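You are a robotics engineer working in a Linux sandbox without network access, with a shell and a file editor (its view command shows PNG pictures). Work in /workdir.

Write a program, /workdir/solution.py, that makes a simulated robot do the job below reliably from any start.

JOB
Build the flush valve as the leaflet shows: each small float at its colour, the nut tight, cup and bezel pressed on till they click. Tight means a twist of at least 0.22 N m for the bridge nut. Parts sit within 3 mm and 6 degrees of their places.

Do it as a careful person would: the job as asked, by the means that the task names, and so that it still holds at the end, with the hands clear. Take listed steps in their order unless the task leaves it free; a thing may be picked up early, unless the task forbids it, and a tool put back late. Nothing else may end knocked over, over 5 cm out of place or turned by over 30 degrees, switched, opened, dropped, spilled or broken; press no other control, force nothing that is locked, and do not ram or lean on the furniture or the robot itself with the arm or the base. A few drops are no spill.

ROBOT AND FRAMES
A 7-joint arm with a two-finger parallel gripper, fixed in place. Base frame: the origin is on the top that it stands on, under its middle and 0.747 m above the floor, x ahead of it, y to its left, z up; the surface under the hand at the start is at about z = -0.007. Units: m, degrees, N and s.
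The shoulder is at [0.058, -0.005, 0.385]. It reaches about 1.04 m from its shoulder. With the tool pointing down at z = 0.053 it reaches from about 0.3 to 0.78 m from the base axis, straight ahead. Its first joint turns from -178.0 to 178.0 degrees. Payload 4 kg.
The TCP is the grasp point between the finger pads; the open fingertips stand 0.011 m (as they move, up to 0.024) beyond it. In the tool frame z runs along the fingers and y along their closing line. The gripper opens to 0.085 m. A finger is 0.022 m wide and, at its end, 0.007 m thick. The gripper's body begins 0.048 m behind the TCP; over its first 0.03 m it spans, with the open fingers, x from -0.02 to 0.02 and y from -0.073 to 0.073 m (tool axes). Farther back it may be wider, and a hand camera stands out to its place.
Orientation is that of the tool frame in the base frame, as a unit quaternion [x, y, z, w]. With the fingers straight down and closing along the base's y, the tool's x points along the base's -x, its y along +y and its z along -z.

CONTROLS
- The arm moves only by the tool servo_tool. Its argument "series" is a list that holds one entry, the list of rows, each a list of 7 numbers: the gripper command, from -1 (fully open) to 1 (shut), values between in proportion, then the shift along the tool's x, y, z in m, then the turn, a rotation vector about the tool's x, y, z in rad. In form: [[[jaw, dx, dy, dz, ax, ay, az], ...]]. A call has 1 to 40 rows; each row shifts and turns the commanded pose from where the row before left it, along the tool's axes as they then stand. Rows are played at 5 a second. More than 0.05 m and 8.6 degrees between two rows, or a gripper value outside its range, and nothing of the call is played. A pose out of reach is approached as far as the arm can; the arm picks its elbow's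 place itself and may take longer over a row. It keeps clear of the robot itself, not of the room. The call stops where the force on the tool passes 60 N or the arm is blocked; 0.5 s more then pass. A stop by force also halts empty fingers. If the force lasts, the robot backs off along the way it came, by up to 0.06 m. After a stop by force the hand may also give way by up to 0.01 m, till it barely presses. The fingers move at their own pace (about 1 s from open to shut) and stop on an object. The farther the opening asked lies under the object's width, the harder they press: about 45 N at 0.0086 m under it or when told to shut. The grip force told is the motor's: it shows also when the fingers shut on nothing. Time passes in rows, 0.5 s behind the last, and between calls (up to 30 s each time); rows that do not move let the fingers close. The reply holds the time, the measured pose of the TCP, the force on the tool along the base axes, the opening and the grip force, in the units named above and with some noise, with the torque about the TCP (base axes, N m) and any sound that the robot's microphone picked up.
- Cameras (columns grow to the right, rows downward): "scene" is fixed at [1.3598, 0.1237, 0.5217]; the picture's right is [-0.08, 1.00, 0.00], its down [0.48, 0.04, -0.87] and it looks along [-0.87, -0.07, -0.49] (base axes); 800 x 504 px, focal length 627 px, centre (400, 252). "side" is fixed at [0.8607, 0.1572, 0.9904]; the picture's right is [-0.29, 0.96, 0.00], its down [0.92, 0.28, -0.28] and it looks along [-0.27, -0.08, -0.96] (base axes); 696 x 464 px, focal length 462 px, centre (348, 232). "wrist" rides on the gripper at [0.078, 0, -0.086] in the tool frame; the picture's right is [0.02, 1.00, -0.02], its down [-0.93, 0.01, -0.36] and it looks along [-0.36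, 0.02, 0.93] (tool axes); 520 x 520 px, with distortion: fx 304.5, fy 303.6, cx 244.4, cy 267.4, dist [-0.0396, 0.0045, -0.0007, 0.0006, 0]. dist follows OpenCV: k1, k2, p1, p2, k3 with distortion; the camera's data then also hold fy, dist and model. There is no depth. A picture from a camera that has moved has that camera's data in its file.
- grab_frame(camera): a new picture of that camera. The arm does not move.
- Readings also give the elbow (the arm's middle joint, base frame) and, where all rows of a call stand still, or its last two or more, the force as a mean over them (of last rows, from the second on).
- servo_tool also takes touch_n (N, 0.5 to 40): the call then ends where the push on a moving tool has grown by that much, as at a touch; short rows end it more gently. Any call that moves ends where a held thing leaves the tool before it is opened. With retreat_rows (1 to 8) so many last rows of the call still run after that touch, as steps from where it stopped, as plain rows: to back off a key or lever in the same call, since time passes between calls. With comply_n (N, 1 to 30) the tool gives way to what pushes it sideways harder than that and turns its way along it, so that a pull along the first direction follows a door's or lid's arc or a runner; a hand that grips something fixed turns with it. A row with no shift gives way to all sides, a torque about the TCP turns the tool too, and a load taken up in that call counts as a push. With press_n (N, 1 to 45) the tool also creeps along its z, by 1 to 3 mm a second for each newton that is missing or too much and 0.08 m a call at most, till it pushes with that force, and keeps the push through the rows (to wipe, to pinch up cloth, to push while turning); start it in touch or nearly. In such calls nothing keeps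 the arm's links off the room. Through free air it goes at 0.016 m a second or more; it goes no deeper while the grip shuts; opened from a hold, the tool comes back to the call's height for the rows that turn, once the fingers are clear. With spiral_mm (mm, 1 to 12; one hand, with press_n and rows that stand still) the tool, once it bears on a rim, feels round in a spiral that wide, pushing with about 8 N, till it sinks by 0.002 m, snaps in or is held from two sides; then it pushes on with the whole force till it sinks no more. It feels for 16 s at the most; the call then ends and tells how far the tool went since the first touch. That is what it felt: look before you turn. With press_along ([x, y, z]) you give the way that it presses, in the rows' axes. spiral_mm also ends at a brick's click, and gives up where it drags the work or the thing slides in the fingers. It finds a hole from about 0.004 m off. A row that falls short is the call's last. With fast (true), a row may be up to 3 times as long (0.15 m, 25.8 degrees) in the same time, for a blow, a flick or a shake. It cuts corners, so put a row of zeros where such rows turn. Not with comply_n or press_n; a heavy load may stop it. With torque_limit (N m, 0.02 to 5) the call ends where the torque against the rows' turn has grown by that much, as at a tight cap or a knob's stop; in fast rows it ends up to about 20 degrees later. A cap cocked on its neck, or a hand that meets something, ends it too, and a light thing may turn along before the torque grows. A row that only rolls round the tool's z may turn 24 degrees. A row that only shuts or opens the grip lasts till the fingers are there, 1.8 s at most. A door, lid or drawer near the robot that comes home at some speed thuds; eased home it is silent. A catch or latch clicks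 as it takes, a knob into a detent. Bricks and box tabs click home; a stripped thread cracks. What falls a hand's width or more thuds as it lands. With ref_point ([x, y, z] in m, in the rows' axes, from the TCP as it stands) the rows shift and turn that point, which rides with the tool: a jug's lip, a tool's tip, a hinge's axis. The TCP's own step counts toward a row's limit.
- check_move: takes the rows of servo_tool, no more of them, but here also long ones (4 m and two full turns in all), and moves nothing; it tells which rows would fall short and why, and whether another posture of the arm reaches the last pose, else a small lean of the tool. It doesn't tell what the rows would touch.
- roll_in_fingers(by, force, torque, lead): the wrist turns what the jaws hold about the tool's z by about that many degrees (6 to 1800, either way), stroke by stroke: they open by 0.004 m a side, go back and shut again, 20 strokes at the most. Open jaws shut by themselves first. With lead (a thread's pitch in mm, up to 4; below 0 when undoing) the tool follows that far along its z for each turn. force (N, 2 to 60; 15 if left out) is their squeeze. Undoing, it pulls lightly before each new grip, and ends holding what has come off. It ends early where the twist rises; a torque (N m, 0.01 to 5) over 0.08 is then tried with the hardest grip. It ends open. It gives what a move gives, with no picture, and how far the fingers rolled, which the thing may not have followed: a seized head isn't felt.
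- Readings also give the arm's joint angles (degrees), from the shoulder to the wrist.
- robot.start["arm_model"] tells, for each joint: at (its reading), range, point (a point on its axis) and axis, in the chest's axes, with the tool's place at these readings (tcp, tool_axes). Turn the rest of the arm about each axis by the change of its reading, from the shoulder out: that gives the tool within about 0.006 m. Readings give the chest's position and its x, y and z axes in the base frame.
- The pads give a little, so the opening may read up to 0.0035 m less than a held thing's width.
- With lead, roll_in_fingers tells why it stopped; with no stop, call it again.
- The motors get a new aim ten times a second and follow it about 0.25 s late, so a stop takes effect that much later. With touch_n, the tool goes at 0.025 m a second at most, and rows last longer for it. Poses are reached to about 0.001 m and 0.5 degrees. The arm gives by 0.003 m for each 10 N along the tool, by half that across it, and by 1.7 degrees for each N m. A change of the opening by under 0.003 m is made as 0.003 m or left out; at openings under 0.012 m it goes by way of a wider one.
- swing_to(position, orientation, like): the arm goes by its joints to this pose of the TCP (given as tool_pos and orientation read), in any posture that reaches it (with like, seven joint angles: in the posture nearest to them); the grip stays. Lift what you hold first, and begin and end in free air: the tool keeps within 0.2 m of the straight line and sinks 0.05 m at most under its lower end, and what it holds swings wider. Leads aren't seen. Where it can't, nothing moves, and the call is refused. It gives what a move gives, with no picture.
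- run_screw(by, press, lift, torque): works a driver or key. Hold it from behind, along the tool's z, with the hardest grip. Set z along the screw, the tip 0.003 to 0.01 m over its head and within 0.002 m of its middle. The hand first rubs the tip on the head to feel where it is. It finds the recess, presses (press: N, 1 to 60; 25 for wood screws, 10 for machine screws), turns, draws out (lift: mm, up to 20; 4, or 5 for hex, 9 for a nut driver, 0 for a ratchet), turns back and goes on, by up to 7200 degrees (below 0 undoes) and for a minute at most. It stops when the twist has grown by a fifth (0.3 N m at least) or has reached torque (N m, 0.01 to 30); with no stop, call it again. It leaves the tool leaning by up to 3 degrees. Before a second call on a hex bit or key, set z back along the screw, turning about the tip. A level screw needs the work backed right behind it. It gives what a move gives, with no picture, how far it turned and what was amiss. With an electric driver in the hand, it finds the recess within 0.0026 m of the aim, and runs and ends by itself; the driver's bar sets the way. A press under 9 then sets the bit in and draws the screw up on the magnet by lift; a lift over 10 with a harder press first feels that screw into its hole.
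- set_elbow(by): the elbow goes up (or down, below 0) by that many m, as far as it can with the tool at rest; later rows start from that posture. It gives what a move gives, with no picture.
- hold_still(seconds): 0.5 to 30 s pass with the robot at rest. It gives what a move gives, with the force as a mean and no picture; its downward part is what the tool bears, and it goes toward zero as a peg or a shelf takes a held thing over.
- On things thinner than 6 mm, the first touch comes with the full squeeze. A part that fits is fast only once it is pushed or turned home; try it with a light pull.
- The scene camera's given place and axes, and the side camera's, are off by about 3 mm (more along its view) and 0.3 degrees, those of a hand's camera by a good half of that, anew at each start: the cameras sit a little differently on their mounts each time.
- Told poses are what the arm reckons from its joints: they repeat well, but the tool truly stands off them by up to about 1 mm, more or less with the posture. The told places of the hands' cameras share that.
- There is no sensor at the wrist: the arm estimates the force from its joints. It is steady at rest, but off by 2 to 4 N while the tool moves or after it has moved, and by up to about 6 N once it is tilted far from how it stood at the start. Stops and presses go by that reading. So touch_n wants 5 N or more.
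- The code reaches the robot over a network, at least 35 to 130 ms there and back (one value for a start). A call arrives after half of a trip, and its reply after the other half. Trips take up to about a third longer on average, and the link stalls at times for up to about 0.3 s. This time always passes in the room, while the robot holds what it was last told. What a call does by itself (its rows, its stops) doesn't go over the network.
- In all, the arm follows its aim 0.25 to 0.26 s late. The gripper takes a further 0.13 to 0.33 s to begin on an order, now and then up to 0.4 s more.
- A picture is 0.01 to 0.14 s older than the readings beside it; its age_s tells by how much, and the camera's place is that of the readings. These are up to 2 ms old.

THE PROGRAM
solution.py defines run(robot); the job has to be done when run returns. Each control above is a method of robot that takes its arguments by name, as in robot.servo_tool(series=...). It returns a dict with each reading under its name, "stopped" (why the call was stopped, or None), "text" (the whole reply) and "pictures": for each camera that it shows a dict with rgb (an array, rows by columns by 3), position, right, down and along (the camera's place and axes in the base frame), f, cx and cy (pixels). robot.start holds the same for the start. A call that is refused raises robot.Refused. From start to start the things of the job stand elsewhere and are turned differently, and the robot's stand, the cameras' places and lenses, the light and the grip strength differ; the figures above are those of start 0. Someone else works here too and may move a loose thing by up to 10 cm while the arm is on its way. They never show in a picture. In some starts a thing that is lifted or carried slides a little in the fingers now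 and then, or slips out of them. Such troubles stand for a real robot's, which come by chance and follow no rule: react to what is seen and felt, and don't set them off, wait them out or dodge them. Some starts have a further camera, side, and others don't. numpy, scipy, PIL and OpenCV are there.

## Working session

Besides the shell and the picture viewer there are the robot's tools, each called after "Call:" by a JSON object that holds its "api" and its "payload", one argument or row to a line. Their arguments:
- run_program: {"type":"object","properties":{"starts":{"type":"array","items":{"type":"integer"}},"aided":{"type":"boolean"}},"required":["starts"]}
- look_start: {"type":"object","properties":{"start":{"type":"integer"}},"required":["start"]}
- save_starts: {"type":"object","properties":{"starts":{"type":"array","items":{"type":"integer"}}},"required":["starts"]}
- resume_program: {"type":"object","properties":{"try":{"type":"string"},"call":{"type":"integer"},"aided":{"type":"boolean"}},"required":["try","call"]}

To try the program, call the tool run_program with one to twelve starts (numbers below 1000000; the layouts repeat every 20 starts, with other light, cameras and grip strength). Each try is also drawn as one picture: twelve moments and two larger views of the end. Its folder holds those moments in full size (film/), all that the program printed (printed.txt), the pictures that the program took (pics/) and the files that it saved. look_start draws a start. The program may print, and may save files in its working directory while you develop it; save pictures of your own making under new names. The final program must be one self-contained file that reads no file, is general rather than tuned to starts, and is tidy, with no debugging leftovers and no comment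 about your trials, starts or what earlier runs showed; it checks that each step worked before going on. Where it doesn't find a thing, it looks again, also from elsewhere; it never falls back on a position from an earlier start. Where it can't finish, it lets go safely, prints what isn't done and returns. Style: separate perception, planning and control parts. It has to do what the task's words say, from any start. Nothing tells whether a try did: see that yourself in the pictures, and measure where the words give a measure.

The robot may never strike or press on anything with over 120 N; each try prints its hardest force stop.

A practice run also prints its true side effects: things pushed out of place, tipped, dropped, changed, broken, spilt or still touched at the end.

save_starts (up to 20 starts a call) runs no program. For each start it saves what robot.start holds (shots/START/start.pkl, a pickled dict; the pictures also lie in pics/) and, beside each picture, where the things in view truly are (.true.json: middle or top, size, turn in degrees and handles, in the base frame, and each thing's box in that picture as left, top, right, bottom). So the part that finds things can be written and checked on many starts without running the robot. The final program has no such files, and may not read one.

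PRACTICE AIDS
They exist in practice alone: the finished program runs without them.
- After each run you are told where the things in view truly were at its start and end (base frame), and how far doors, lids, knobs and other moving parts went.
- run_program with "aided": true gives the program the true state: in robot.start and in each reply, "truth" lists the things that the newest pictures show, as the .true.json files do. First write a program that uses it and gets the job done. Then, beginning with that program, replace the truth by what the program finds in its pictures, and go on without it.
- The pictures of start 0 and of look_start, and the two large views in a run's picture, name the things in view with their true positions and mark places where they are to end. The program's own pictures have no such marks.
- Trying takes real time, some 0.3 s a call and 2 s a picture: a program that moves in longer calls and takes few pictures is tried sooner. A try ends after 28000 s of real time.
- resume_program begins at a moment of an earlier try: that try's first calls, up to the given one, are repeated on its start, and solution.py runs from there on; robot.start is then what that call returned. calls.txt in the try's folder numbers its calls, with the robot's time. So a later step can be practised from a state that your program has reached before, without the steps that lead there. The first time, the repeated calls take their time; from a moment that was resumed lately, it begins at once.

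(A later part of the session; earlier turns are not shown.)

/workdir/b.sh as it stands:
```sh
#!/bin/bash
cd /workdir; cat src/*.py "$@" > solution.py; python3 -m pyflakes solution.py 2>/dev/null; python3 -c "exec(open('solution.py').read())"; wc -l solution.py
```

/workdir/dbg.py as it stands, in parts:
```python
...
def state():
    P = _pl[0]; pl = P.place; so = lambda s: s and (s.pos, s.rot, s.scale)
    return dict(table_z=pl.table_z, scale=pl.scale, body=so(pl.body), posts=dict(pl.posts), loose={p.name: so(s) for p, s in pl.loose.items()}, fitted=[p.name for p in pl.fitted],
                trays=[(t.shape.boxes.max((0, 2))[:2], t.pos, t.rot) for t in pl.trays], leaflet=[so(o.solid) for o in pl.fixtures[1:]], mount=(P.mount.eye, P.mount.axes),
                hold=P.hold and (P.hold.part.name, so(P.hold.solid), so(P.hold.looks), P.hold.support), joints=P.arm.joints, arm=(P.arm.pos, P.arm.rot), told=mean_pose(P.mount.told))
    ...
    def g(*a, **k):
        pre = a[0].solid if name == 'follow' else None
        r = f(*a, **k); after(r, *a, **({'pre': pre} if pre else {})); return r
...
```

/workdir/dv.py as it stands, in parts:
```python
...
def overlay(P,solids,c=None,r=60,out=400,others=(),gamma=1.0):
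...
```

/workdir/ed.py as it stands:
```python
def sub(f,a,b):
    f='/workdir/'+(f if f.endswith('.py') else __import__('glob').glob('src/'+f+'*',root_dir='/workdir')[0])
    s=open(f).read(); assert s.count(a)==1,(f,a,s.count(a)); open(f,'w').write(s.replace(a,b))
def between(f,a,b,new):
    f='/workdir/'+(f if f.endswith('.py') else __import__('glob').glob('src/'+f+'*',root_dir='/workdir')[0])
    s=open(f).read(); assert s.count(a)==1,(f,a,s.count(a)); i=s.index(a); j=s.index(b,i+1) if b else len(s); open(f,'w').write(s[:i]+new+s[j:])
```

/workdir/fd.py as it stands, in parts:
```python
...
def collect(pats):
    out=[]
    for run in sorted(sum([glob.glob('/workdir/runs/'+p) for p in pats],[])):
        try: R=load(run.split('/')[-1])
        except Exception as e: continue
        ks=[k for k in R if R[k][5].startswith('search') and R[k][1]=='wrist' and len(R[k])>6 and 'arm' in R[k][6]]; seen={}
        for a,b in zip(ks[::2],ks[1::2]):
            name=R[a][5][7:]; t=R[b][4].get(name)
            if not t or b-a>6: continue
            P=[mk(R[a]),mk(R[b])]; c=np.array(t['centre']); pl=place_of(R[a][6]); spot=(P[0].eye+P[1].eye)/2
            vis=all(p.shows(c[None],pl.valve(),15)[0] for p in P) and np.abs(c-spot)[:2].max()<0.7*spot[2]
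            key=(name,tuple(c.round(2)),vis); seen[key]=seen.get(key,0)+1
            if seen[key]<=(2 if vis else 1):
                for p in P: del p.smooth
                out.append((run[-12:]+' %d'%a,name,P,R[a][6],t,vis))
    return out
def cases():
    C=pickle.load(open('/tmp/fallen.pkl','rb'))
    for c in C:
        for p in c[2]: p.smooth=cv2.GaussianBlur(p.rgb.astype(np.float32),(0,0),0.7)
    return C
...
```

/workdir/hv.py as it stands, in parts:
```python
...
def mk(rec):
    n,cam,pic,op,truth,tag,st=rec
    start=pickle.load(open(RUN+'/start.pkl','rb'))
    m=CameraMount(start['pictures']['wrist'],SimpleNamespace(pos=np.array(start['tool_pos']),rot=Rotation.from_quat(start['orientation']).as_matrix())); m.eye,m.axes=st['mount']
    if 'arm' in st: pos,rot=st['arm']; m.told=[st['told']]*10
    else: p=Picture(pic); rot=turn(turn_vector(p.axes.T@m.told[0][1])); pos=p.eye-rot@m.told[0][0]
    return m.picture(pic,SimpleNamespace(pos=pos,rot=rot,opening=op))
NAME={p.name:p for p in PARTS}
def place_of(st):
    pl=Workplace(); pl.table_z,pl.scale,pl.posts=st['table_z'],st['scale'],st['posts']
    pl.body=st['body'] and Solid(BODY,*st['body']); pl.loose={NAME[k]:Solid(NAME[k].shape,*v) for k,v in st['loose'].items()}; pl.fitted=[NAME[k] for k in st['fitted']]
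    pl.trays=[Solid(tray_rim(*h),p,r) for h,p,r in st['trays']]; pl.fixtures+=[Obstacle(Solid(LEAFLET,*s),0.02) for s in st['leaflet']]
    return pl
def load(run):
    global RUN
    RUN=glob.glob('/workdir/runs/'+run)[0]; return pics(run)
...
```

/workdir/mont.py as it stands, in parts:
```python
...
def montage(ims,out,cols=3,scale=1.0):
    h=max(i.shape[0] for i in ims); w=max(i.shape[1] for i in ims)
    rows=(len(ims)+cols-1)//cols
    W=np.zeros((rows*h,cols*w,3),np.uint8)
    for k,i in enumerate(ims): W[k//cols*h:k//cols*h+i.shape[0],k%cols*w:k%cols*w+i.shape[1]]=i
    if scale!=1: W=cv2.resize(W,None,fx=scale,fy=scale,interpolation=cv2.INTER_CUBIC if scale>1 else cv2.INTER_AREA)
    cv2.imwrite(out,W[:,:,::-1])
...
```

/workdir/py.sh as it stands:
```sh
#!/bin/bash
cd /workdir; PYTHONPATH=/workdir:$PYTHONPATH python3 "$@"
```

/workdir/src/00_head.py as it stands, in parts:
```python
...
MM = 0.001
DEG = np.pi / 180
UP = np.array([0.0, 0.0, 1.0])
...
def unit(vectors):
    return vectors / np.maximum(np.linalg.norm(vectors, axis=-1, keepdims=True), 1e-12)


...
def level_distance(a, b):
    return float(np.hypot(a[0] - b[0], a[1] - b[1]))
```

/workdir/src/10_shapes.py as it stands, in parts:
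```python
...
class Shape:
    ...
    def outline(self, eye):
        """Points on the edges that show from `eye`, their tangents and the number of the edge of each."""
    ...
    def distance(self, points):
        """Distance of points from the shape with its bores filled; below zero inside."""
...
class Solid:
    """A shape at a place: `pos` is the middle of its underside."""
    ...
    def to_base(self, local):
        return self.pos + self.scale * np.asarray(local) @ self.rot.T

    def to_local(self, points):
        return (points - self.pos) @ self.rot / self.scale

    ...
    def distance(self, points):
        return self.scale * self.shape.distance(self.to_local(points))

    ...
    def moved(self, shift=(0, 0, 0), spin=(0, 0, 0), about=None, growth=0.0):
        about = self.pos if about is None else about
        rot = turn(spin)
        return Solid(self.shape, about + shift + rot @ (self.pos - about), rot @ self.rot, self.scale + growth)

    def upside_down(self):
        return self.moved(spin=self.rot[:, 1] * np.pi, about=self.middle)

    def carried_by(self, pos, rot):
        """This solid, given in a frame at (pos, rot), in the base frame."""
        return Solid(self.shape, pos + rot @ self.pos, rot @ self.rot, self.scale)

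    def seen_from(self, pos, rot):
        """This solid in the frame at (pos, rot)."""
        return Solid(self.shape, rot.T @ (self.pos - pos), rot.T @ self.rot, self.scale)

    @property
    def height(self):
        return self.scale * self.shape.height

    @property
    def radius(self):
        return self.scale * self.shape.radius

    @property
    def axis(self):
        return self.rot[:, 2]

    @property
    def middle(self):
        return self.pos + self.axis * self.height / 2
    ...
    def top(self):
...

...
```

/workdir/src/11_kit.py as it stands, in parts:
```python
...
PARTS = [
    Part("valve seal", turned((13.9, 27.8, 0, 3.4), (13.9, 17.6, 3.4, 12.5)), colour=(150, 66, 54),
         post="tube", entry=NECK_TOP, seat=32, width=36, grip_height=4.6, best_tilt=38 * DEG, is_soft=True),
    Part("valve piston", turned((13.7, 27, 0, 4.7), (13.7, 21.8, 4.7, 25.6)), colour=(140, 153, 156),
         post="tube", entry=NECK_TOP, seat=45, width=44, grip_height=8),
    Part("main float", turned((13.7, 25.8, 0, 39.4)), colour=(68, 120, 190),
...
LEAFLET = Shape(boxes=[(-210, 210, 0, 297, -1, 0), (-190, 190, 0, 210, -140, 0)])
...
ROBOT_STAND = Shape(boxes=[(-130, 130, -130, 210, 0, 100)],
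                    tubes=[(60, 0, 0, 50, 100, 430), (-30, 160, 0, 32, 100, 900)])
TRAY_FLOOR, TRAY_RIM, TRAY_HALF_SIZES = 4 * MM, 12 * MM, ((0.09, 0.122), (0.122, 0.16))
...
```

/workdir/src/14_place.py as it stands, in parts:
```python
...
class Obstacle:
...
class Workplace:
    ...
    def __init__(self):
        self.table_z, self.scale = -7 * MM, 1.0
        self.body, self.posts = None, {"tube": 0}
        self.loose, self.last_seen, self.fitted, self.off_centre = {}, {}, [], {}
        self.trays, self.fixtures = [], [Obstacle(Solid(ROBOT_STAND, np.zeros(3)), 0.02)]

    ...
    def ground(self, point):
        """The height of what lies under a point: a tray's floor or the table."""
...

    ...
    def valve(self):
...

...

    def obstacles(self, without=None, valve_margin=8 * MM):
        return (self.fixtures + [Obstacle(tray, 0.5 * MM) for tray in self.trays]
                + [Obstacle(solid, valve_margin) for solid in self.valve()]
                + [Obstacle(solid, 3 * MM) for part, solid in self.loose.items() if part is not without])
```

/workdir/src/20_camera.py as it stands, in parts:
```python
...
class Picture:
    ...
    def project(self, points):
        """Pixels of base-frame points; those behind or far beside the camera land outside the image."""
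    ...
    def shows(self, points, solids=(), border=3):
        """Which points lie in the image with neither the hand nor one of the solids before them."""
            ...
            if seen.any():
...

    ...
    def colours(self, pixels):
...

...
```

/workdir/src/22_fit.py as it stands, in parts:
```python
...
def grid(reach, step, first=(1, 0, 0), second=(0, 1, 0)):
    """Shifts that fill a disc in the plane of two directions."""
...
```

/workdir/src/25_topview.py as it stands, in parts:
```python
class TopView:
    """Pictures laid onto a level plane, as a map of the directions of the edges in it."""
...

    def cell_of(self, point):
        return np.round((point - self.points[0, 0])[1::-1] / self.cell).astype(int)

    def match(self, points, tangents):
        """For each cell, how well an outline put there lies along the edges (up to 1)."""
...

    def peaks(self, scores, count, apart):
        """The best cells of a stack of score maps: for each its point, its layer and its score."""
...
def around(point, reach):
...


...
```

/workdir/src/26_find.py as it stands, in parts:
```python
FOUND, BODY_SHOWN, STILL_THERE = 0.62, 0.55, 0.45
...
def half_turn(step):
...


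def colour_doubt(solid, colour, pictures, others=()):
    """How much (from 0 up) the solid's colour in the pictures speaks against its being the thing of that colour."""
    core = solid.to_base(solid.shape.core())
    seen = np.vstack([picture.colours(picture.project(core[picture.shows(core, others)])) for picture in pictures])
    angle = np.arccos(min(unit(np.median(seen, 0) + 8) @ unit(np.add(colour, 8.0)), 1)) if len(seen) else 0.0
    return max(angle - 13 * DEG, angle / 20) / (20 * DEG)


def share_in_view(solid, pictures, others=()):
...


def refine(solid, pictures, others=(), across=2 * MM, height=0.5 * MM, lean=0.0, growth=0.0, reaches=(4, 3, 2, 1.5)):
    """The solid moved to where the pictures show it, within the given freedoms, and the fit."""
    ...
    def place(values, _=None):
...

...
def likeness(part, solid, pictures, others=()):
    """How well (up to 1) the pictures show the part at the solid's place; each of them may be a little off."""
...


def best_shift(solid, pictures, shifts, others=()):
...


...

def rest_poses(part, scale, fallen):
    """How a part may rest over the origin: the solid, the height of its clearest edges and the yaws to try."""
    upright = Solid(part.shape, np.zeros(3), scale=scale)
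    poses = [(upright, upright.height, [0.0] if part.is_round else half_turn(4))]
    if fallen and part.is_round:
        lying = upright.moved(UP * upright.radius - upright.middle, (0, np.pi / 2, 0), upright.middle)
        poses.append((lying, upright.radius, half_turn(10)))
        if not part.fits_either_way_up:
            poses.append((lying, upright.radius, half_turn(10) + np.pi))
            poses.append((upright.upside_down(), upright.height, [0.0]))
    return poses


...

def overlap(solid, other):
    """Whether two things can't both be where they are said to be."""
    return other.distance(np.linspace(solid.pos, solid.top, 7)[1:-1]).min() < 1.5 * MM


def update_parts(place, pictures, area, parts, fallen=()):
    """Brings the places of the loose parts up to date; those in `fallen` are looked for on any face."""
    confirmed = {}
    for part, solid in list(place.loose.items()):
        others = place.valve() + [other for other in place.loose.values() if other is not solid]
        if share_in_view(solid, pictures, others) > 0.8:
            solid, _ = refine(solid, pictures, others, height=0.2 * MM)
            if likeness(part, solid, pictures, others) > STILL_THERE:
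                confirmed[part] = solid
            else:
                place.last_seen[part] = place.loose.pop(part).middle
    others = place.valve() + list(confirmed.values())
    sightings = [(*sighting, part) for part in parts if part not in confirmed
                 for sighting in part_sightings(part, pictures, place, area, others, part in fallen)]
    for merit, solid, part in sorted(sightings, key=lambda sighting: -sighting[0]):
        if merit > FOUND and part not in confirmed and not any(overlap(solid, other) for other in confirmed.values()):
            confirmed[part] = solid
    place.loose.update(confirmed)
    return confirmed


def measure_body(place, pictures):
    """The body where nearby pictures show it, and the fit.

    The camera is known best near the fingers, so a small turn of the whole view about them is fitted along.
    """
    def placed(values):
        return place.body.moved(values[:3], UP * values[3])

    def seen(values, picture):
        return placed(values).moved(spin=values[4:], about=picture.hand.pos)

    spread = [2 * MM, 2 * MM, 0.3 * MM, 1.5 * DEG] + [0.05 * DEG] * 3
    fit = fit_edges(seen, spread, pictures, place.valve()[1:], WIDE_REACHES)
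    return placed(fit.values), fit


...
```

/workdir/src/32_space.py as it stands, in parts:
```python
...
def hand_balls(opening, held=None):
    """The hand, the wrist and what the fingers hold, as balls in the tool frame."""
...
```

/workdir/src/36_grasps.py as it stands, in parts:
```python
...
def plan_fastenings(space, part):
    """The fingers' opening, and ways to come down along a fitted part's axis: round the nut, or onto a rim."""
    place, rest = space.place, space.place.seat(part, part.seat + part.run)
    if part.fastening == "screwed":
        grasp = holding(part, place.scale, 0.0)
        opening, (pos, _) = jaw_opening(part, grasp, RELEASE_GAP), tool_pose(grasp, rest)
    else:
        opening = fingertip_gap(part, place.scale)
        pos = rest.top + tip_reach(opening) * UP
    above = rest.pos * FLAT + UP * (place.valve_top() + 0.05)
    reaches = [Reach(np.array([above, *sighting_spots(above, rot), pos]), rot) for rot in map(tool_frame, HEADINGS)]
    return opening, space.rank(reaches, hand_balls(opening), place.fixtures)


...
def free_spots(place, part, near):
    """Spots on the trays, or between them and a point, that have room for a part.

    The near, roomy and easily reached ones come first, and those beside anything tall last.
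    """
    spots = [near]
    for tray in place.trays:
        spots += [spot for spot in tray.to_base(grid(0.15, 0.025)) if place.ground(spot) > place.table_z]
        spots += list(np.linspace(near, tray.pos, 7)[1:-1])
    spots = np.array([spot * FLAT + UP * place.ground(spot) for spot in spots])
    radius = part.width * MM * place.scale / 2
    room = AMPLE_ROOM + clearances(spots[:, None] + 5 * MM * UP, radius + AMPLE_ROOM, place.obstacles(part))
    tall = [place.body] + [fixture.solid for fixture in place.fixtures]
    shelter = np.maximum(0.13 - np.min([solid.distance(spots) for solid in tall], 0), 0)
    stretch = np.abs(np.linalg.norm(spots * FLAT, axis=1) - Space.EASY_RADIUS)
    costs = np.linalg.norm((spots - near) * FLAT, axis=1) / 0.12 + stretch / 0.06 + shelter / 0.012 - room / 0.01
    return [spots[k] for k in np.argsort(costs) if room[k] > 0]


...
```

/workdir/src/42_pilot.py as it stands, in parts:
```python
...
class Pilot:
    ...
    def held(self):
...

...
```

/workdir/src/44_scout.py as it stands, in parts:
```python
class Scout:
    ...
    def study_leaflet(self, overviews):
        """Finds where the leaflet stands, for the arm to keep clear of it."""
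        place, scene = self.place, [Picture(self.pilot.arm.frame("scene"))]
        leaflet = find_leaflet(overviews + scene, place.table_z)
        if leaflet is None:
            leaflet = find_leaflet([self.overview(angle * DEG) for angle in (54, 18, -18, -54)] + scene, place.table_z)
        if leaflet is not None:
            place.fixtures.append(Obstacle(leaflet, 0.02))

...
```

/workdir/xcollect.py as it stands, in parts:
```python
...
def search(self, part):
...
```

```bash
cd /workdir && ./py.sh fd.py '03[5-9]*' '04*' | head -1; grep -h DROP runs/04[89]*/log.txt | awk '{print}' | sed 's/DROP //; s/from.*to //; s/ [0-9]*$//; s/\. */ /g; s/  */ /g' | sort | tr '\n' ';' | cut -c1-5000
```

```text
236 214
bridge nut move1 [ 63 190 88 ] tilt 0;bridge nut move1 [-7 70 16 ] tilt 30;bridge nut move1 [224 87 11 ] tilt 0;bridge nut move1 [27 72 17 ] tilt 29;bridge nut move2 [-36 -51 22 ] tilt 0;bridge nut move2 [-36 45 21 ] tilt 0;bridge nut travel [195 -1 12 ] tilt 0;button bezel move1 [233 250 11 ] tilt 0;button bezel move1 [263 185 12 ] tilt 0;button bezel move1 [299 -55 11 ] tilt 0;button bezel travel [ 1 128 9 ] tilt 0;button bezel travel [ 284 -141 12 ] tilt 0;button bezel travel [238 156 12 ] tilt 0;button bezel travel [310 5 12 ] tilt 0;button cup move2 [ -86 -135 15 ] tilt 0;button cup move2 [-197 -126 19 ] tilt 0;button cup travel [ 79 255 19 ] tilt 0;button cup travel [-146 -1 15 ] tilt 0;button cup travel [-56 -84 15 ] tilt 0;button cup travel [115 278 19 ] tilt 0;centre button move1 [ 37 105 8 ] tilt 90;centre button move1 [-179 -152 21 ] tilt 0;centre button move1 [-218 233 13 ] tilt 90;centre button move1 [-262 -44 21 ] tilt 0;centre button move1 [57 50 23 ] tilt 90;centre button travel [ 44 -34 24 ] tilt 90;full flush float move1 [ 95 -69 14 ] tilt 0;full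 flush float move2 [-62 213 14 ] tilt 0;full flush float travel [ 219 -381 -723 ] tilt 0;full flush float travel [-217 4 20 ] tilt 90;full flush float travel [-226 -116 52 ] tilt 0;full flush float travel [-289 -106 18 ] tilt 0;full flush float travel [-306 -223 19 ] tilt 90;half flush float move1 [ 98 -29 14 ] tilt 0;half flush float move1 [-161 106 14 ] tilt 0;half flush float move1 [-44 59 28 ] tilt 0;half flush float move1 [-96 205 15 ] tilt 90;half flush float move2 [-237 91 15 ] tilt 90;half flush float travel [-102 -100 14 ] tilt 0;half flush float travel [-81 113 16 ] tilt 90;long float stop move1 [-74 98 8 ] tilt 90;long float stop move1 [177 60 17 ] tilt 103;long float stop move2 [-146 4 9 ] tilt 90;long float stop move2 [-68 39 22 ] tilt 90;long float stop travel [112 -10 24 ] tilt 0;long float stop travel [193 160 12 ] tilt 90;long float stop travel [199 -98 14 ] tilt 107;main float move1 [-41 40 34 ] tilt 0;main float travel [-137 -59 26 ] tilt 90;main float travel [-238 52 56 ] tilt 116;ring button move2 [ 10 61 201 ] tilt 0;ring button move2 [-34 -93 24 ] tilt 41;ring button travel [ 68 129 24 ] tilt 22;ring button travel [108 161 17 ] tilt 0;ring button travel [127 47 13 ] tilt 0;ring button travel [159 -55 18 ] tilt 0;ring button travel [207 19 17 ] tilt 0;ring button travel [297 73 24 ] tilt 90;short float stop move1 [ 75 -91 11 ] tilt 0;short float stop move2 [ -15 -200 7 ] tilt 90;short float stop travel [ -52 -139 10 ] tilt 180;short float stop travel [-119 -39 10 ] tilt 0;short float stop travel [-133 -531 -710 ] tilt 90;short float stop travel [-89 46 7 ] tilt 90;short float stop travel [73 9 24 ] tilt 0;valve bridge move1 [ 60 -60 19 ] tilt 0;valve bridge move1 [-77 65 13 ] tilt 152;valve bridge move1 [-84 80 11 ] tilt 158;valve bridge move2 [ 50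 -43 194 ] tilt 0;valve bridge travel [-106 -244 17 ] tilt 180;valve bridge travel [156 155 13 ] tilt 176;valve bridge travel [310 134 88 ] tilt 0;valve piston move1 [ 50 -43 27 ] tilt 0;valve piston move2 [ 38 209 13 ] tilt 0;valve piston travel [-262 -184 17 ] tilt 0;valve seal move1 [-84 70 13 ] tilt 20;valve seal travel [-265 -152 10 ] tilt 0;valve seal travel [-66 32 29 ] tilt 22;Exception ignored on flushing sys.stdout:
BrokenPipeError: [Errno 32] Broken pipe
```

```bash
cd /workdir && cat > fe.py <<'EOF'
import time
from fd import *
def judge(part,s,t,vis):
    if s is None: return 'MISS' if vis else 'ok-none'
    e=np.linalg.norm(s.middle-t['centre'])/MM; l=s.lean/DEG; dl=abs(l-t['tilt'])
    if part.fits_either_way_up: dl=min(dl,abs(180-l-t['tilt']))
    return ('ok' if e<3 and dl<6 else 'OFF' if e<25 else 'FALSE')+' e %.1f lean %.0f'%(e,l)
if __name__=='__main__':
    C=cases(); ks=range(int(sys.argv[1]),len(C),2) if len(sys.argv)==2 else map(int,sys.argv[2:])
    for k in ks:
        tag,name,P,st,t,vis=C[k]; pl=place_of(st); part=NAME[name]; spot=(P[0].eye+P[1].eye)/2; t0=time.process_time(); pl.loose.pop(part,None)
        for p in PARTS:
            if p not in pl.fitted and p not in pl.loose: pl.last_seen[p]=spot
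        try: update_parts(pl,P,around(spot,0.75*spot[2]),[part],fallen=[part]); s=pl.loose.get(part); m=0
        except TypeError: m,s=find_fallen(part,P,pl,around(spot,0.75*spot[2])); s=s if m>FOUND or len(sys.argv)>2 else None
        print(k,tag,name,'tilt',t['tilt'],'z %.0f'%((t['centre'][2]-pl.table_z)/MM),'off %.0f'%(level_distance(spot,t['centre'])/MM),judge(part,s,t,vis),'m %.2f'%m,'%.0fs'%(time.process_time()-t0),flush=True)
EOF
cat > fe.sh <<'EOF'
cd /workdir; export OMP_NUM_THREADS=1 OPENBLAS_NUM_THREADS=1
(./py.sh fe.py 0 > /tmp/a0 & ./py.sh fe.py 1 > /tmp/a1; wait); cat /tmp/a0 /tmp/a1 | sort -n > $1
for w in " ok " ok-none MISS OFF FALSE; do echo -n "$w $(grep -c "$w" $1); "; done; awk '{s+=$NF} END{print s/NR " s"}' $1
EOF
sh fe.sh fe0.txt
```

```text
Still running in the background as job /tmp/bash_jobs.1000/3cc299019a9e (pid 13224)../py.sh: line 2: 13232 Killed                     PYTHONPATH=/workdir:$PYTHONPATH python3 "$@"
```

```bash
cd /workdir && kill -- -$(cat /tmp/bash_jobs.1000/3cc299019a9e/pid); wc -l /tmp/a0 /tmp/a1; cat /tmp/a0 /tmp/a1 | sort -n > fe0.txt; for w in " ok " ok-none MISS OFF FALSE; do echo -n "$w $(grep -c "$w" fe0.txt); "; done; awk '{s+=$NF} END{print s/NR " s"}' fe0.txt; free -m | head -2
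python3 - <<'EOF'
from ed import *
between('fd.py','def cases():',"if __name__",'''class cases:
    def __init__(self): self.C=pickle.load(open('/tmp/fallen.pkl','rb'))
    def __len__(self): return len(self.C)
    def __getitem__(self,k):
        c=list(self.C[k]); c[2]=[copy.copy(p) for p in c[2]]
        for p in c[2]: p.smooth=cv2.GaussianBlur(p.rgb.astype(np.float32),(0,0),0.7)
        return c
''')
sub('25','''    def cell_of(self, point):
        return np.round((point - self.points[0, 0])[1::-1] / self.cell).astype(int)
''','''    def cell_of(self, points):
        """The rows and columns of points."""
        cells = np.round((points - self.points[0, 0])[..., 1::-1] / self.cell).astype(int)
        return tuple(np.clip(cells, 0, np.subtract(self.points.shape[:2], 1)).T)

    def cast(self, points, eye):
        """Where points show on the plane when they are seen from `eye`."""
        return eye + (points - eye) * (self.z - eye[2]) / (points - eye)[..., 2:]

    def cast_outline(self, solid, eye):
        """The points and tangents of a solid's outline on the plane."""
        local, tangents, _ = solid.shape.outline(solid.to_local(eye))
        points, ahead = (self.cast(solid.to_base(each), eye) for each in (local, local + MM * tangents))
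        return points, (ahead - points) / MM
''')
sub('26','''    angle = np.arccos(min(unit(np.median(seen, 0) + 8) @ unit(np.add(colour, 8.0)), 1)) if len(seen) else 0.0
''','''    angle = colour_angle(np.median(seen, 0), colour) if len(seen) else 0.0
''')
sub('26','''def colour_doubt(''','''def colour_angle(seen, colour):
    return np.arccos(np.minimum(unit(seen + 8) @ unit(np.add(colour, 8.0)), 1))


def colour_doubt(''')
between('26','def rest_poses(','def overlap(','''def standing_sightings(part, pictures, place, area, others):
    """Places in the area where the part seems to stand, each with its merit."""
    level = place.table_z + TRAY_FLOOR / 2
    upright = Solid(part.shape, UP * level, scale=place.scale)
    view = TopView(pictures, area, upright.top[2], 1.2 * MM)
    for guess, score in view.search(upright, [0.0] if part.is_round else half_turn(4), 3):
        guess = guess.moved(UP * (place.ground(guess.middle) - level))
        taken = any(overlap(guess, other) for other in others)
        if score > 0.45 and colour_doubt(guess, part.colour, pictures) < 0.4 and not taken:
            solid, _ = refine(best_shift(guess, pictures, grid(4 * MM, 0.8 * MM), others), pictures, others)
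            if share_in_view(solid, pictures, others) > 0.5:
                yield likeness(part, solid, pictures, others), solid


''')
between('26','def update_parts(','def measure_body(','''def update_parts(place, pictures, area, parts):
    """Checks the places of the loose parts, and looks for the given ones standing anywhere else in the area."""
    confirmed = {}
    for part, solid in list(place.loose.items()):
        others = place.solids(without=part)
        if share_in_view(solid, pictures, others) > 0.8:
            solid, _ = refine(solid, pictures, others, height=0.2 * MM)
            if likeness(part, solid, pictures, others) > STILL_THERE:
                confirmed[part] = solid
            else:
                place.forget(part)
    others = place.solids(without=None)[:len(place.fixtures)] + place.valve() + list(confirmed.values())
    sightings = [(*sighting, part) for part in parts if part not in confirmed
                 for sighting in standing_sightings(part, pictures, place, area, others)]
    for merit, solid, part in sorted(sightings, key=lambda sighting: -sighting[0]):
        elsewhere = part in confirmed or level_distance(place.loose.get(part, solid).pos, solid.pos) > 0.13
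        if merit > FOUND and not elsewhere and not any(overlap(solid, other) for other in confirmed.values()):
            confirmed[part] = solid
    place.loose.update(confirmed)
    return confirmed


''')
sub('26','place.solids(without=None)[:len(place.fixtures)] + place.valve()','place.fixtures + place.valve()')
sub('14','''[Obstacle(Solid(ROBOT_STAND, np.zeros(3)), 0.02)]''','''[Solid(ROBOT_STAND, np.zeros(3))]''')
between('14','    def obstacles(',None,'''    def forget(self, part):
        self.last_seen[part] = self.loose.pop(part).middle

    def solids(self, without):
        return self.fixtures + self.valve() + [solid for part, solid in self.loose.items() if part is not without]

    def obstacles(self, without=None, valve_margin=8 * MM, fixture_margin=0.02):
        loose = [solid for part, solid in self.loose.items() if part is not without]
        groups = (self.fixtures, fixture_margin), (self.trays, 0.5 * MM), (self.valve(), valve_margin), (loose, 3 * MM)
        return [Obstacle(solid, margin) for solids, margin in groups for solid in solids]
''')
sub('44','place.fixtures.append(Obstacle(leaflet, 0.02))','place.fixtures.append(leaflet)')
sub('36','hand_balls(opening), place.fixtures)','hand_balls(opening), [Obstacle(solid, 0.02) for solid in place.fixtures])')
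sub('36','''    tall = [place.body] + [fixture.solid for fixture in place.fixtures]
    shelter = np.maximum(0.13 - np.min([solid.distance(spots) for solid in tall], 0), 0)''','''    shelter = np.maximum(0.13 - np.min([solid.distance(spots) for solid in (place.body, *place.fixtures)], 0), 0)''')
sub('hv.py','[Obstacle(Solid(LEAFLET,*s),0.02) for','[Solid(LEAFLET,*s) for')
sub('dbg.py','[so(o.solid) for o in','[so(o) for o in')
open('src/27_fallen.py','w').write('''

def suspects(part, picture, place, area):
    """Points near which the picture shows edges in the part's colour that no known thing explains, with their merits."""
    view = TopView([picture], area, place.table_z + 0.02, 2 * MM)
    alike = np.exp(-(colour_angle(picture.colours(picture.project(view.points)), part.colour) / (10 * DEG)) ** 2)
    unexplained = picture.shows(view.points.reshape(-1, 3), place.fixtures).reshape(alike.shape).astype(float)
    for solid in place.solids(without=part) + place.trays:
        unexplained[view.cell_of(view.cast_outline(solid, picture.eye)[0])] = 0
    strength = np.linalg.norm(view.edges, axis=-1) * cv2.dilate(alike, None) * cv2.erode(unexplained, np.ones((5, 5)))
    return view.peaks([cv2.GaussianBlur(strength, (0, 0), 0.8 * part.size / view.cell)], 4, 1.5 * part.size)


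def attitudes(part, scale):
    """The part, with its middle at the origin, turned in all the ways that it may have come to rest."""
    upright = Solid(part.shape, -UP * scale * part.shape.height / 2, scale=scale)
    if not part.is_round:
        return [upright.moved(spin=UP * yaw).moved(spin=spin, about=np.zeros(3))
                for yaw, spin in product(half_turn(7.5), grid(30 * DEG, 15 * DEG))]
    ends = [upright] + [upright.upside_down()] * (not part.fits_either_way_up)
    return [end.moved(spin=spin, about=np.zeros(3)) for end, spin in product(ends, grid(97 * DEG, 15 * DEG))]


def poses_near(part, point, pictures, place):
    """Rough places of the part near a point, in any attitude and on anything, each with its merit."""
    cell = max(min(part.size, 0.03) / 14, 1.1 * MM)
    views = [TopView([picture], around(point, 2.5 * part.size + 0.02), point[2], cell) for picture in pictures]
    eye = pictures[0].eye
    middles = np.vstack([point + (eye - point) * rise / (eye - point)[2] + grid(part.size + 3 * MM, cell)
                         for rise in np.arange(-0.016, 0.045, 1.5 * cell)])
    cells = [view.cell_of(view.cast(middles, picture.eye)) for view, picture in zip(views, pictures)]
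    for solid in attitudes(part, place.scale):
        scores = -1.0 * (middles[:, 2] - solid.highest < place.table_z - 3 * MM)
        for view, picture, shown in zip(views, pictures, cells):
            points, tangents = view.cast_outline(solid.moved(point), picture.eye)
            scores += view.match(points - point, tangents)[shown] / len(views)
        yield scores.max(), solid.moved(middles[scores.argmax()])


def squared_up(solid):
    """A solid that all but stands or lies, set exactly so."""
    square = np.round(solid.lean / (np.pi / 2)) * np.pi / 2
    spin = unit(np.cross(UP, solid.axis)) * (square - solid.lean)
    return solid.moved(spin=spin, about=solid.middle) if abs(square - solid.lean) < 4 * DEG else solid


def find_fallen(part, pictures, place, area):
    """The part where it seems to have fallen to in the area, with its merit."""
    others, guesses, found = place.solids(without=part), [], [(0.0, None)]
    for first, picture in enumerate(pictures):
        for point, _, _ in suspects(part, picture, place, area)[:2]:
            poses = poses_near(part, point, pictures[first:] + pictures[:first], place)
            guesses += sorted(poses, key=lambda pose: -pose[0])[:5]
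    guesses.sort(key=lambda guess: colour_doubt(guess[1], part.colour, pictures) - guess[0])
    for _, guess in guesses[:10]:
        solid, _ = refine(guess, pictures, others, 3 * MM, 4 * MM, 8 * DEG, reaches=(4, 3, 3, 2, 2, 1.5))
        if share_in_view(solid, pictures, others) > 0.5 and not any(overlap(solid, other) for other in others):
            found.append((likeness(part, solid, pictures, others), squared_up(solid)))
    return max(found, key=lambda each: each[0])
''')
sub('11','''    @property
    def is_round(self):''','''    @property
    def size(self):
        """How far it reaches from its middle, in metres."""
        return np.hypot(self.shape.radius, self.shape.height / 2)

    @property
    def is_round(self):''')
EOF
./b.sh; cat > fs.py <<'EOF'
from fd import *
C=cases(); from collections import Counter; cnt=Counter()
for k in range(len(C)):
    tag,name,P,st,t,vis=C[k]
    if not vis: continue
    pl=place_of(st); part=NAME[name]; spot=(P[0].eye+P[1].eye)/2; pl.loose.pop(part,None); c=np.array(t['centre']); ranks=[]
    for p in P:
        S=suspects(part,p,pl,around(spot,0.75*spot[2])); q=p.eye+(c-p.eye)*(S[0][0][2]-p.eye[2])/(c-p.eye)[2]
        ranks.append(min([i for i,s in enumerate(S) if level_distance(s[0],q)<part.size+2*MM]+[9]))
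    cnt[min(ranks)]+=1
    if min(ranks)>0: print(k,tag[-7:],name,ranks,end=' | ')
print(sorted(cnt.items()))
EOF
time ./py.sh fs.py
```

```text
  46 /tmp/a0
   0 /tmp/a1
  46 total
 ok  35; ok-none 4; MISS 6; OFF 0; FALSE 1; 9.19565 s
               total        used        free      shared  buff/cache   available
Mem:            3984         986        3062          13         120        2998
2266 solution.py
4 t53 142 button cup [2, 9] | 18 rt56 73 button bezel [3, 9] | 19 rt56 94 button bezel [9, 9] | 35 206 390 ring button [2, 9] | 76 326 160 long float stop [2, 9] | 77 326 164 long float stop [1, 9] | 89 326 349 centre button [9, 9] | 90 326 353 centre button [9, 9] | 92 326 380 button bezel [9, 9] | 99 327 125 short float stop [3, 9] | 122 328 377 ring button [1, 1] | 133 329 119 short float stop [9, 9] | 134 329 123 short float stop [9, 9] | 135 329 145 long float stop [9, 9] | 136 329 149 long float stop [3, 9] | 139 329 215 valve bridge [9, 9] | 140 329 219 valve bridge [9, 9] | 141 329 242 bridge nut [9, 9] | 142 329 246 bridge nut [9, 9] | 143 329 271 button cup [9, 9] | 144 329 275 button cup [9, 9] | 146 329 301 ring button [1, 2] | 147 329 324 centre button [9, 9] | 148 329 328 centre button [9, 9] | 149 329 351 button bezel [9, 9] | 150 329 355 button bezel [9, 9] | 161 330 271 bridge nut [9, 9] | 162 330 275 bridge nut [9, 9] | 163 330 297 button cup [9, 9] | 164 330 301 button cup [9, 9] | 165 330 323 ring button [9, 9] | 166 330 327 ring button [2, 1] | 167 330 331 centre button [9, 9] | 168 330 335 centre button [9, 9] | 171 330 395 button bezel [9, 9] | 172 331 132 short float stop [3, 3] | 173 331 136 short float stop [9, 1] | 186 331 319 ring button [1, 9] | 187 331 323 ring button [1, 1] | 204 333 323 ring button [9, 9] | 205 333 327 ring button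 [9, 9] | 224 334 232 valve bridge [9, 2] | 228 334 266 button cup [9, 9] | 229 334 270 button cup [9, 3] | 230 334 300 ring button [9, 9] | 231 334 304 ring button [9, 9] | 233 334 332 centre button [9, 9] | [(0, 167), (1, 7), (2, 4), (3, 5), (9, 31)]
real	1m59.399s
user	1m59.057s
sys	0m0.364s
```

```bash
cd /workdir && cat > fv.py <<'EOF'
from fd import *
C=cases(); ims=[]
for k in map(int,sys.argv[1:]):
    tag,name,P,st,t,vis=C[k]; pl=place_of(st); part=NAME[name]; spot=(P[0].eye+P[1].eye)/2; pl.loose.pop(part,None); c=np.array(t['centre']); p=P[0]; im=p.rgb.copy()
    for i,s in enumerate(suspects(part,p,pl,around(spot,0.75*spot[2]))): cv2.putText(im,str(i),tuple(p.project(s[0]).astype(int)+(-6,6)),0,0.7,(255,0,255),2)
    cv2.circle(im,tuple(p.project(c).astype(int)),30,(0,255,255),2); cv2.putText(im,'%d %s'%(k,name),(4,20),0,0.8,(255,255,0),2); ims.append(im)
mont.montage(ims,'v/a.png',4,0.65)
EOF
./py.sh fv.py 19 89 92 133 139 141 147 161 167 204 228 230
```

```text
(no output)
```

View /workdir/v/a.png

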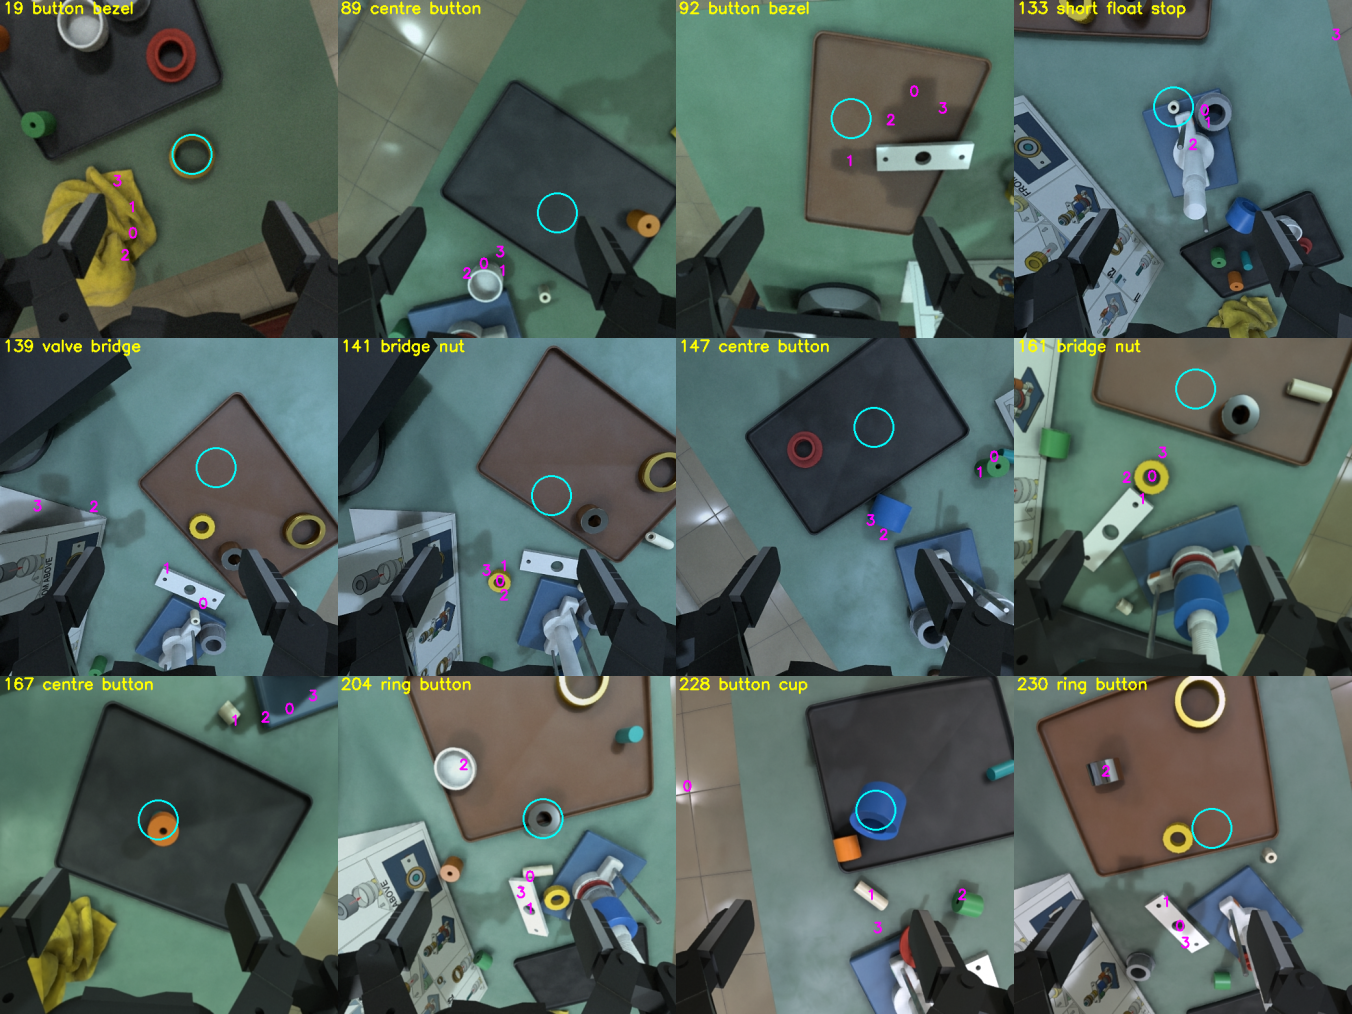

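```bash
cd /workdir && python3 - <<'EOF'
from ed import *
sub('fd.py','''            P=[mk(R[a])''','''            held=[k for k in R if k<a and R[k][5]=='close_on '+name]
            if held and np.linalg.norm(np.subtract(R[held[-1]][4][name]['centre'],t['centre']))<0.002 or t['centre'][2]>0.07 or t['centre'][2]<-0.1: continue
            P=[mk(R[a])''')
sub('27','''    return view.peaks([cv2.GaussianBlur(strength, (0, 0), 0.8 * part.size / view.cell)], 4, 1.5 * part.size)''',
'''    near, far = (cv2.GaussianBlur(strength, (0, 0), spread * part.size / view.cell) for spread in (0.7, 1.6))
    return [point for point, _, _ in view.peaks([near - far], 4, 1.8 * part.size)]''')
sub('27',''' that no known thing explains, with their merits."""''',''' that no known thing explains, likeliest first."""''')
between('27','def find_fallen(',None,'''def find_near(part, point, pictures, place):
    """The merit and the place of the part where the pictures show it best near a point."""
    others, found = place.solids(without=part), [(0.0, None)]
    for score, guess in sorted(poses_near(part, point, pictures, place), key=lambda pose: -pose[0])[:8]:
        if score > 0.2 and colour_doubt(guess, part.colour, pictures) < 0.4:
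            solid, _ = refine(guess, pictures, others, 3 * MM, 4 * MM, 8 * DEG, reaches=(4, 3, 3, 2, 2, 1.5))
            if share_in_view(solid, pictures, others) > 0.5 and not any(overlap(solid, other) for other in others):
                found.append((likeness(part, solid, pictures, others), squared_up(solid)))
    return max(found, key=lambda each: each[0])


def find_fallen(part, pictures, place, area):
    """The merit and the place of the part where it seems to have come to rest in the area."""
    found = [(0.0, None), *standing_sightings(part, pictures, place, area, place.solids(without=part))]
    for points in zip(*(suspects(part, picture, place, area) for picture in pictures)):
        found += [find_near(part, point, pictures[k:] + pictures[:k], place) for k, point in enumerate(points)]
        if max(merit for merit, _ in found) > 0.75:
            break
    return max(found, key=lambda each: each[0])
''')
EOF
./b.sh; ./py.sh fd.py '03[5-9]*' '04*' > /tmp/o; head -1 /tmp/o; export OMP_NUM_THREADS=1 OPENBLAS_NUM_THREADS=1; ./py.sh fe.py 0 $(seq 0 12 190)
```

```text
2273 solution.py
199 181
0 /035_start53 35 valve seal tilt 0 z 10 off 61 ok e 1.1 lean 0 m 0.96 6s
12 /035_start55 42 valve seal tilt 180 z 12 off 3 ok e 0.3 lean 180 m 0.91 5s
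24 /035_start56 227 valve piston tilt 131 z 48 off 315 FALSE e 471.3 lean 113 m 0.54 17s
36 046_start320 40 valve seal tilt 25 z 28 off 1 ok e 2.5 lean 25 m 0.89 5s
48 046_start323 183 main float tilt 90 z 26 off 199 ok e 0.9 lean 90 m 0.85 4s
60 046_start324 435 full flush float tilt 90 z 15 off 230 OFF e 3.9 lean 81 m 0.82 3s
72 048_start326 138 short float stop tilt 0 z 10 off 0 ok e 0.4 lean 0 m 0.96 3s
84 048_start326 297 button cup tilt 0 z 15 off 1 ok e 0.4 lean 0 m 0.83 5s
96 049_start327 182 full flush float tilt 90 z 18 off 1 ok e 0.8 lean 90 m 0.88 3s
108 049_start327 334 centre button tilt 90 z 8 off 0 ok e 0.4 lean 90 m 0.83 3s
120 049_start329 44 valve seal tilt 0 z 10 off 0 ok e 0.6 lean 0 m 0.94 6s
132 049_start330 140 short float stop tilt 90 z 7 off 0 OFF e 4.8 lean 90 m 0.93 3s
144 049_start331 132 short float stop tilt 180 z 10 off 76 ok e 0.6 lean 0 m 0.97 3s
156 049_start331 293 button cup tilt 0 z 15 off 66 ok e 1.8 lean 0 m 0.82 5s
168 049_start333 215 half flush float tilt 90 z 16 off 9 ok e 1.4 lean 90 m 0.91 3s
180 049_start333 376 button bezel tilt 0 z 13 off 28 ok e 0.6 lean 0 m 0.98 6s
```

```bash
cd /workdir && sed -i 's/s=s if m>FOUND or len(sys.argv)>2 else None/s=s if m>0.5 else None/' fe.py && timeout 570 sh fe.sh fe1.txt; grep -v " ok" fe1.txt | cut -d' ' -f1,4-; grep " ok " fe1.txt | awk '$(NF-1)<0.7' | cut -d' ' -f1,4-
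```

```text
grep: fe1.txt: No such file or directory
grep: fe1.txt: No such file or directory
```

```bash
cd /workdir && sleep 20; pgrep -f fe.py; wc -l /tmp/a0 /tmp/a1; cat /tmp/a0 /tmp/a1 | sort -n > fe1.txt; grep -v " ok" fe1.txt | cut -d' ' -f1,4-; grep " ok " fe1.txt | awk '$(NF-1)<0.7' | cut -d' ' -f1,4-
```

```text
   91 /tmp/a0
   95 /tmp/a1
  186 total
4 button cup tilt 0 z 18 off 72 OFF e 11.0 lean 161 m 0.80 14s
21 button cup tilt 77 z 28 off 1 OFF e 2.4 lean 84 m 0.74 20s
24 valve piston tilt 131 z 48 off 315 FALSE e 471.3 lean 113 m 0.54 18s
35 ring button tilt 0 z 17 off 274 OFF e 4.1 lean 0 m 0.91 2s
37 valve seal tilt 25 z 28 off 53 OFF e 6.9 lean 158 m 0.68 15s
42 main float tilt 0 z 31 off 202 FALSE e 28.0 lean 90 m 0.73 8s
43 valve seal tilt 54 z 28 off 7 MISS m 0.44 14s
44 valve seal tilt 54 z 28 off 107 OFF e 7.6 lean 58 m 0.69 12s
45 valve seal tilt 54 z 28 off 228 FALSE e 449.4 lean 90 m 0.55 14s
52 long float stop tilt 90 z 8 off 195 OFF e 1.2 lean 99 m 0.96 3s
53 long float stop tilt 90 z 8 off 1 OFF e 3.3 lean 86 m 0.98 3s
54 valve seal tilt 148 z 18 off 40 OFF e 0.8 lean 159 m 0.53 15s
60 full flush float tilt 90 z 15 off 230 OFF e 3.9 lean 81 m 0.82 2s
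65 button cup tilt 19 z 25 off 179 FALSE e 388.4 lean 131 m 0.51 16s
66 centre button tilt 90 z 9 off 246 OFF e 3.2 lean 90 m 0.96 3s
70 valve piston tilt 0 z 25 off 265 FALSE e 285.9 lean 95 m 0.51 17s
77 half flush float tilt 0 z 14 off 89 OFF e 2.5 lean 7 m 0.77 3s
91 short float stop tilt 90 z 7 off 87 OFF e 1.7 lean 82 m 0.95 3s
111 bridge nut tilt 0 z 22 off 80 OFF e 2.2 lean 11 m 0.95 3s
112 bridge nut tilt 0 z 22 off 1 MISS m 0.45 10s
113 button cup tilt 0 z 20 off 311 FALSE e 462.7 lean 59 m 0.53 18s
125 short float stop tilt 0 z 24 off 27 FALSE e 225.8 lean 77 m 0.66 9s
126 short float stop tilt 0 z 24 off 0 FALSE e 101.3 lean 67 m 0.65 9s
132 short float stop tilt 90 z 7 off 0 OFF e 4.8 lean 90 m 0.93 3s
141 centre button tilt 0 z 21 off 2 MISS m 0.45 8s
142 centre button tilt 0 z 21 off 37 MISS m 0.47 8s
143 centre button tilt 0 z 21 off 263 FALSE e 248.4 lean 29 m 0.59 9s
146 long float stop tilt 90 z 8 off 22 OFF e 3.7 lean 90 m 0.89 3s
150 half flush float tilt 0 z 27 off 88 OFF e 1.6 lean 6 m 0.89 3s
152 valve bridge tilt 0 z 18 off 64 FALSE e 351.2 lean 17 m 0.60 28s
153 valve bridge tilt 0 z 18 off 1 MISS m 0.34 27s
158 ring button tilt 90 z 23 off 3 OFF e 3.8 lean 90 m 0.75 9s
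159 ring button tilt 90 z 23 off 1 FALSE e 196.0 lean 98 m 0.75 9s
173 bridge nut tilt 0 z 22 off 1 OFF e 6.8 lean 5 m 0.53 10s
34 ring button tilt 0 z 17 off 1 ok e 1.6 lean 0 m 0.67 11s
64 button cup tilt 19 z 25 off 142 ok e 0.5 lean 19 m 0.68 19s
114 ring button tilt 41 z 24 off 70 ok e 1.2 lean 46 m 0.67 10s
```

```bash
cd /workdir && cat > fv.py <<'EOF'
from fd import *
C=cases(); ims=[]
for k in map(int,sys.argv[1:]):
    tag,name,P,st,t,vis=C[k]; pl=place_of(st); part=NAME[name]; spot=(P[0].eye+P[1].eye)/2; pl.loose.pop(part,None); c=np.array(t['centre']); p=P[0]; ranks=[]
    for p in P:
        S=suspects(part,p,pl,around(spot,0.75*spot[2])); q=p.eye+(c-p.eye)*(S[0][2]-p.eye[2])/(c-p.eye)[2]
        ranks.append(min([(i,round(level_distance(s,q)/part.size,1)) for i,s in enumerate(S) if level_distance(s,q)<part.size*1.5]+[(9,0)]))
    G=sorted(poses_near(part,q,P[::-1],pl),key=lambda g:-g[0])[:8]
    m,s=find_near(part,q,P[::-1],pl); s=s or G[0][1]
    print(k,name,t['tilt'],[(a,float(b)) for a,b in ranks],'m %.2f e %.1f lean %.0f'%(m,np.linalg.norm(s.middle-c)/MM,s.lean/DEG),' '.join('%.2f/%.0f/%.0f'%(g[0],np.linalg.norm(g[1].middle-c)/MM,g[1].lean/DEG) for g in G[:5]))
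    for p in P:
        im=overlay(p,[s],c=p.project(c),r=part.size*1500+10,out=220); cv2.putText(im,'%d'%k,(4,20),0,0.6,(255,255,0),2); ims.append(im)
mont.montage(ims,'v/a.png',6,1)
EOF
./py.sh fv.py 4 21 37 42 43 54 112 126 141 153 159 173
```

```text
4 button cup 0 [(2, 0.7), (2, 0.7)] m 0.80 e 11.1 lean 161 0.87/3/165 0.85/2/0 0.85/11/180 0.85/2/15 0.83/10/159
21 button cup 77 [(0, 0.1), (0, 0.1)] m 0.74 e 2.4 lean 84 0.78/3/75 0.70/5/90 0.70/5/90 0.68/4/105 0.60/4/76
37 valve seal 25 [(0, 0.1), (0, 0.6)] m 0.66 e 7.2 lean 159 0.60/18/165 0.60/15/180 0.59/5/159 0.59/12/159 0.58/18/165
42 main float 0 [(0, 0.1), (9, 0.0)] m 0.44 e 17.4 lean 53 0.36/20/0 0.27/15/15 0.27/14/15 0.25/35/75 0.25/21/87
43 valve seal 54 [(0, 0.5), (0, 0.5)] m 0.39 e 13.2 lean 128 0.72/5/47 0.67/3/62 0.58/28/76 0.58/4/54 0.57/10/133
54 valve seal 148 [(0, 0.1), (0, 0.2)] m 0.52 e 1.5 lean 164 0.83/3/146 0.76/3/159 0.75/3/150 0.74/2/165 0.66/5/159
112 bridge nut 0 [(0, 0.4), (0, 0.4)] m 0.43 e 4.2 lean 25 0.79/0/0 0.73/1/15 0.72/3/15 0.72/2/15 0.70/2/15
126 short float stop 0 [(9, 0.0), (9, 0.0)] m 0.99 e 0.8 lean 0 0.89/1/0 0.80/4/15 0.79/2/15 0.76/2/15 0.73/4/15
141 centre button 0 [(9, 0.0), (9, 0.0)] m 0.12 e 43.6 lean 80 0.41/36/45 0.41/41/81 0.41/20/95 0.40/30/75 0.40/32/76
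153 valve bridge 0 [(0, 0.6), (0, 0.3)] m 0.00 e 1.2 lean 0 0.93/1/0 0.78/2/15 0.77/2/15 0.64/4/15 0.62/3/15
159 ring button 90 [(1, 0.2), (1, 0.2)] m 0.48 e 1.8 lean 72 0.58/15/87 0.54/5/87 0.52/5/81 0.51/5/75 0.50/4/67
173 bridge nut 0 [(0, 0.2), (0, 0.3)] m 0.47 e 5.3 lean 25 0.84/0/0 0.76/3/15 0.76/3/15 0.75/0/15 0.75/2/15
```

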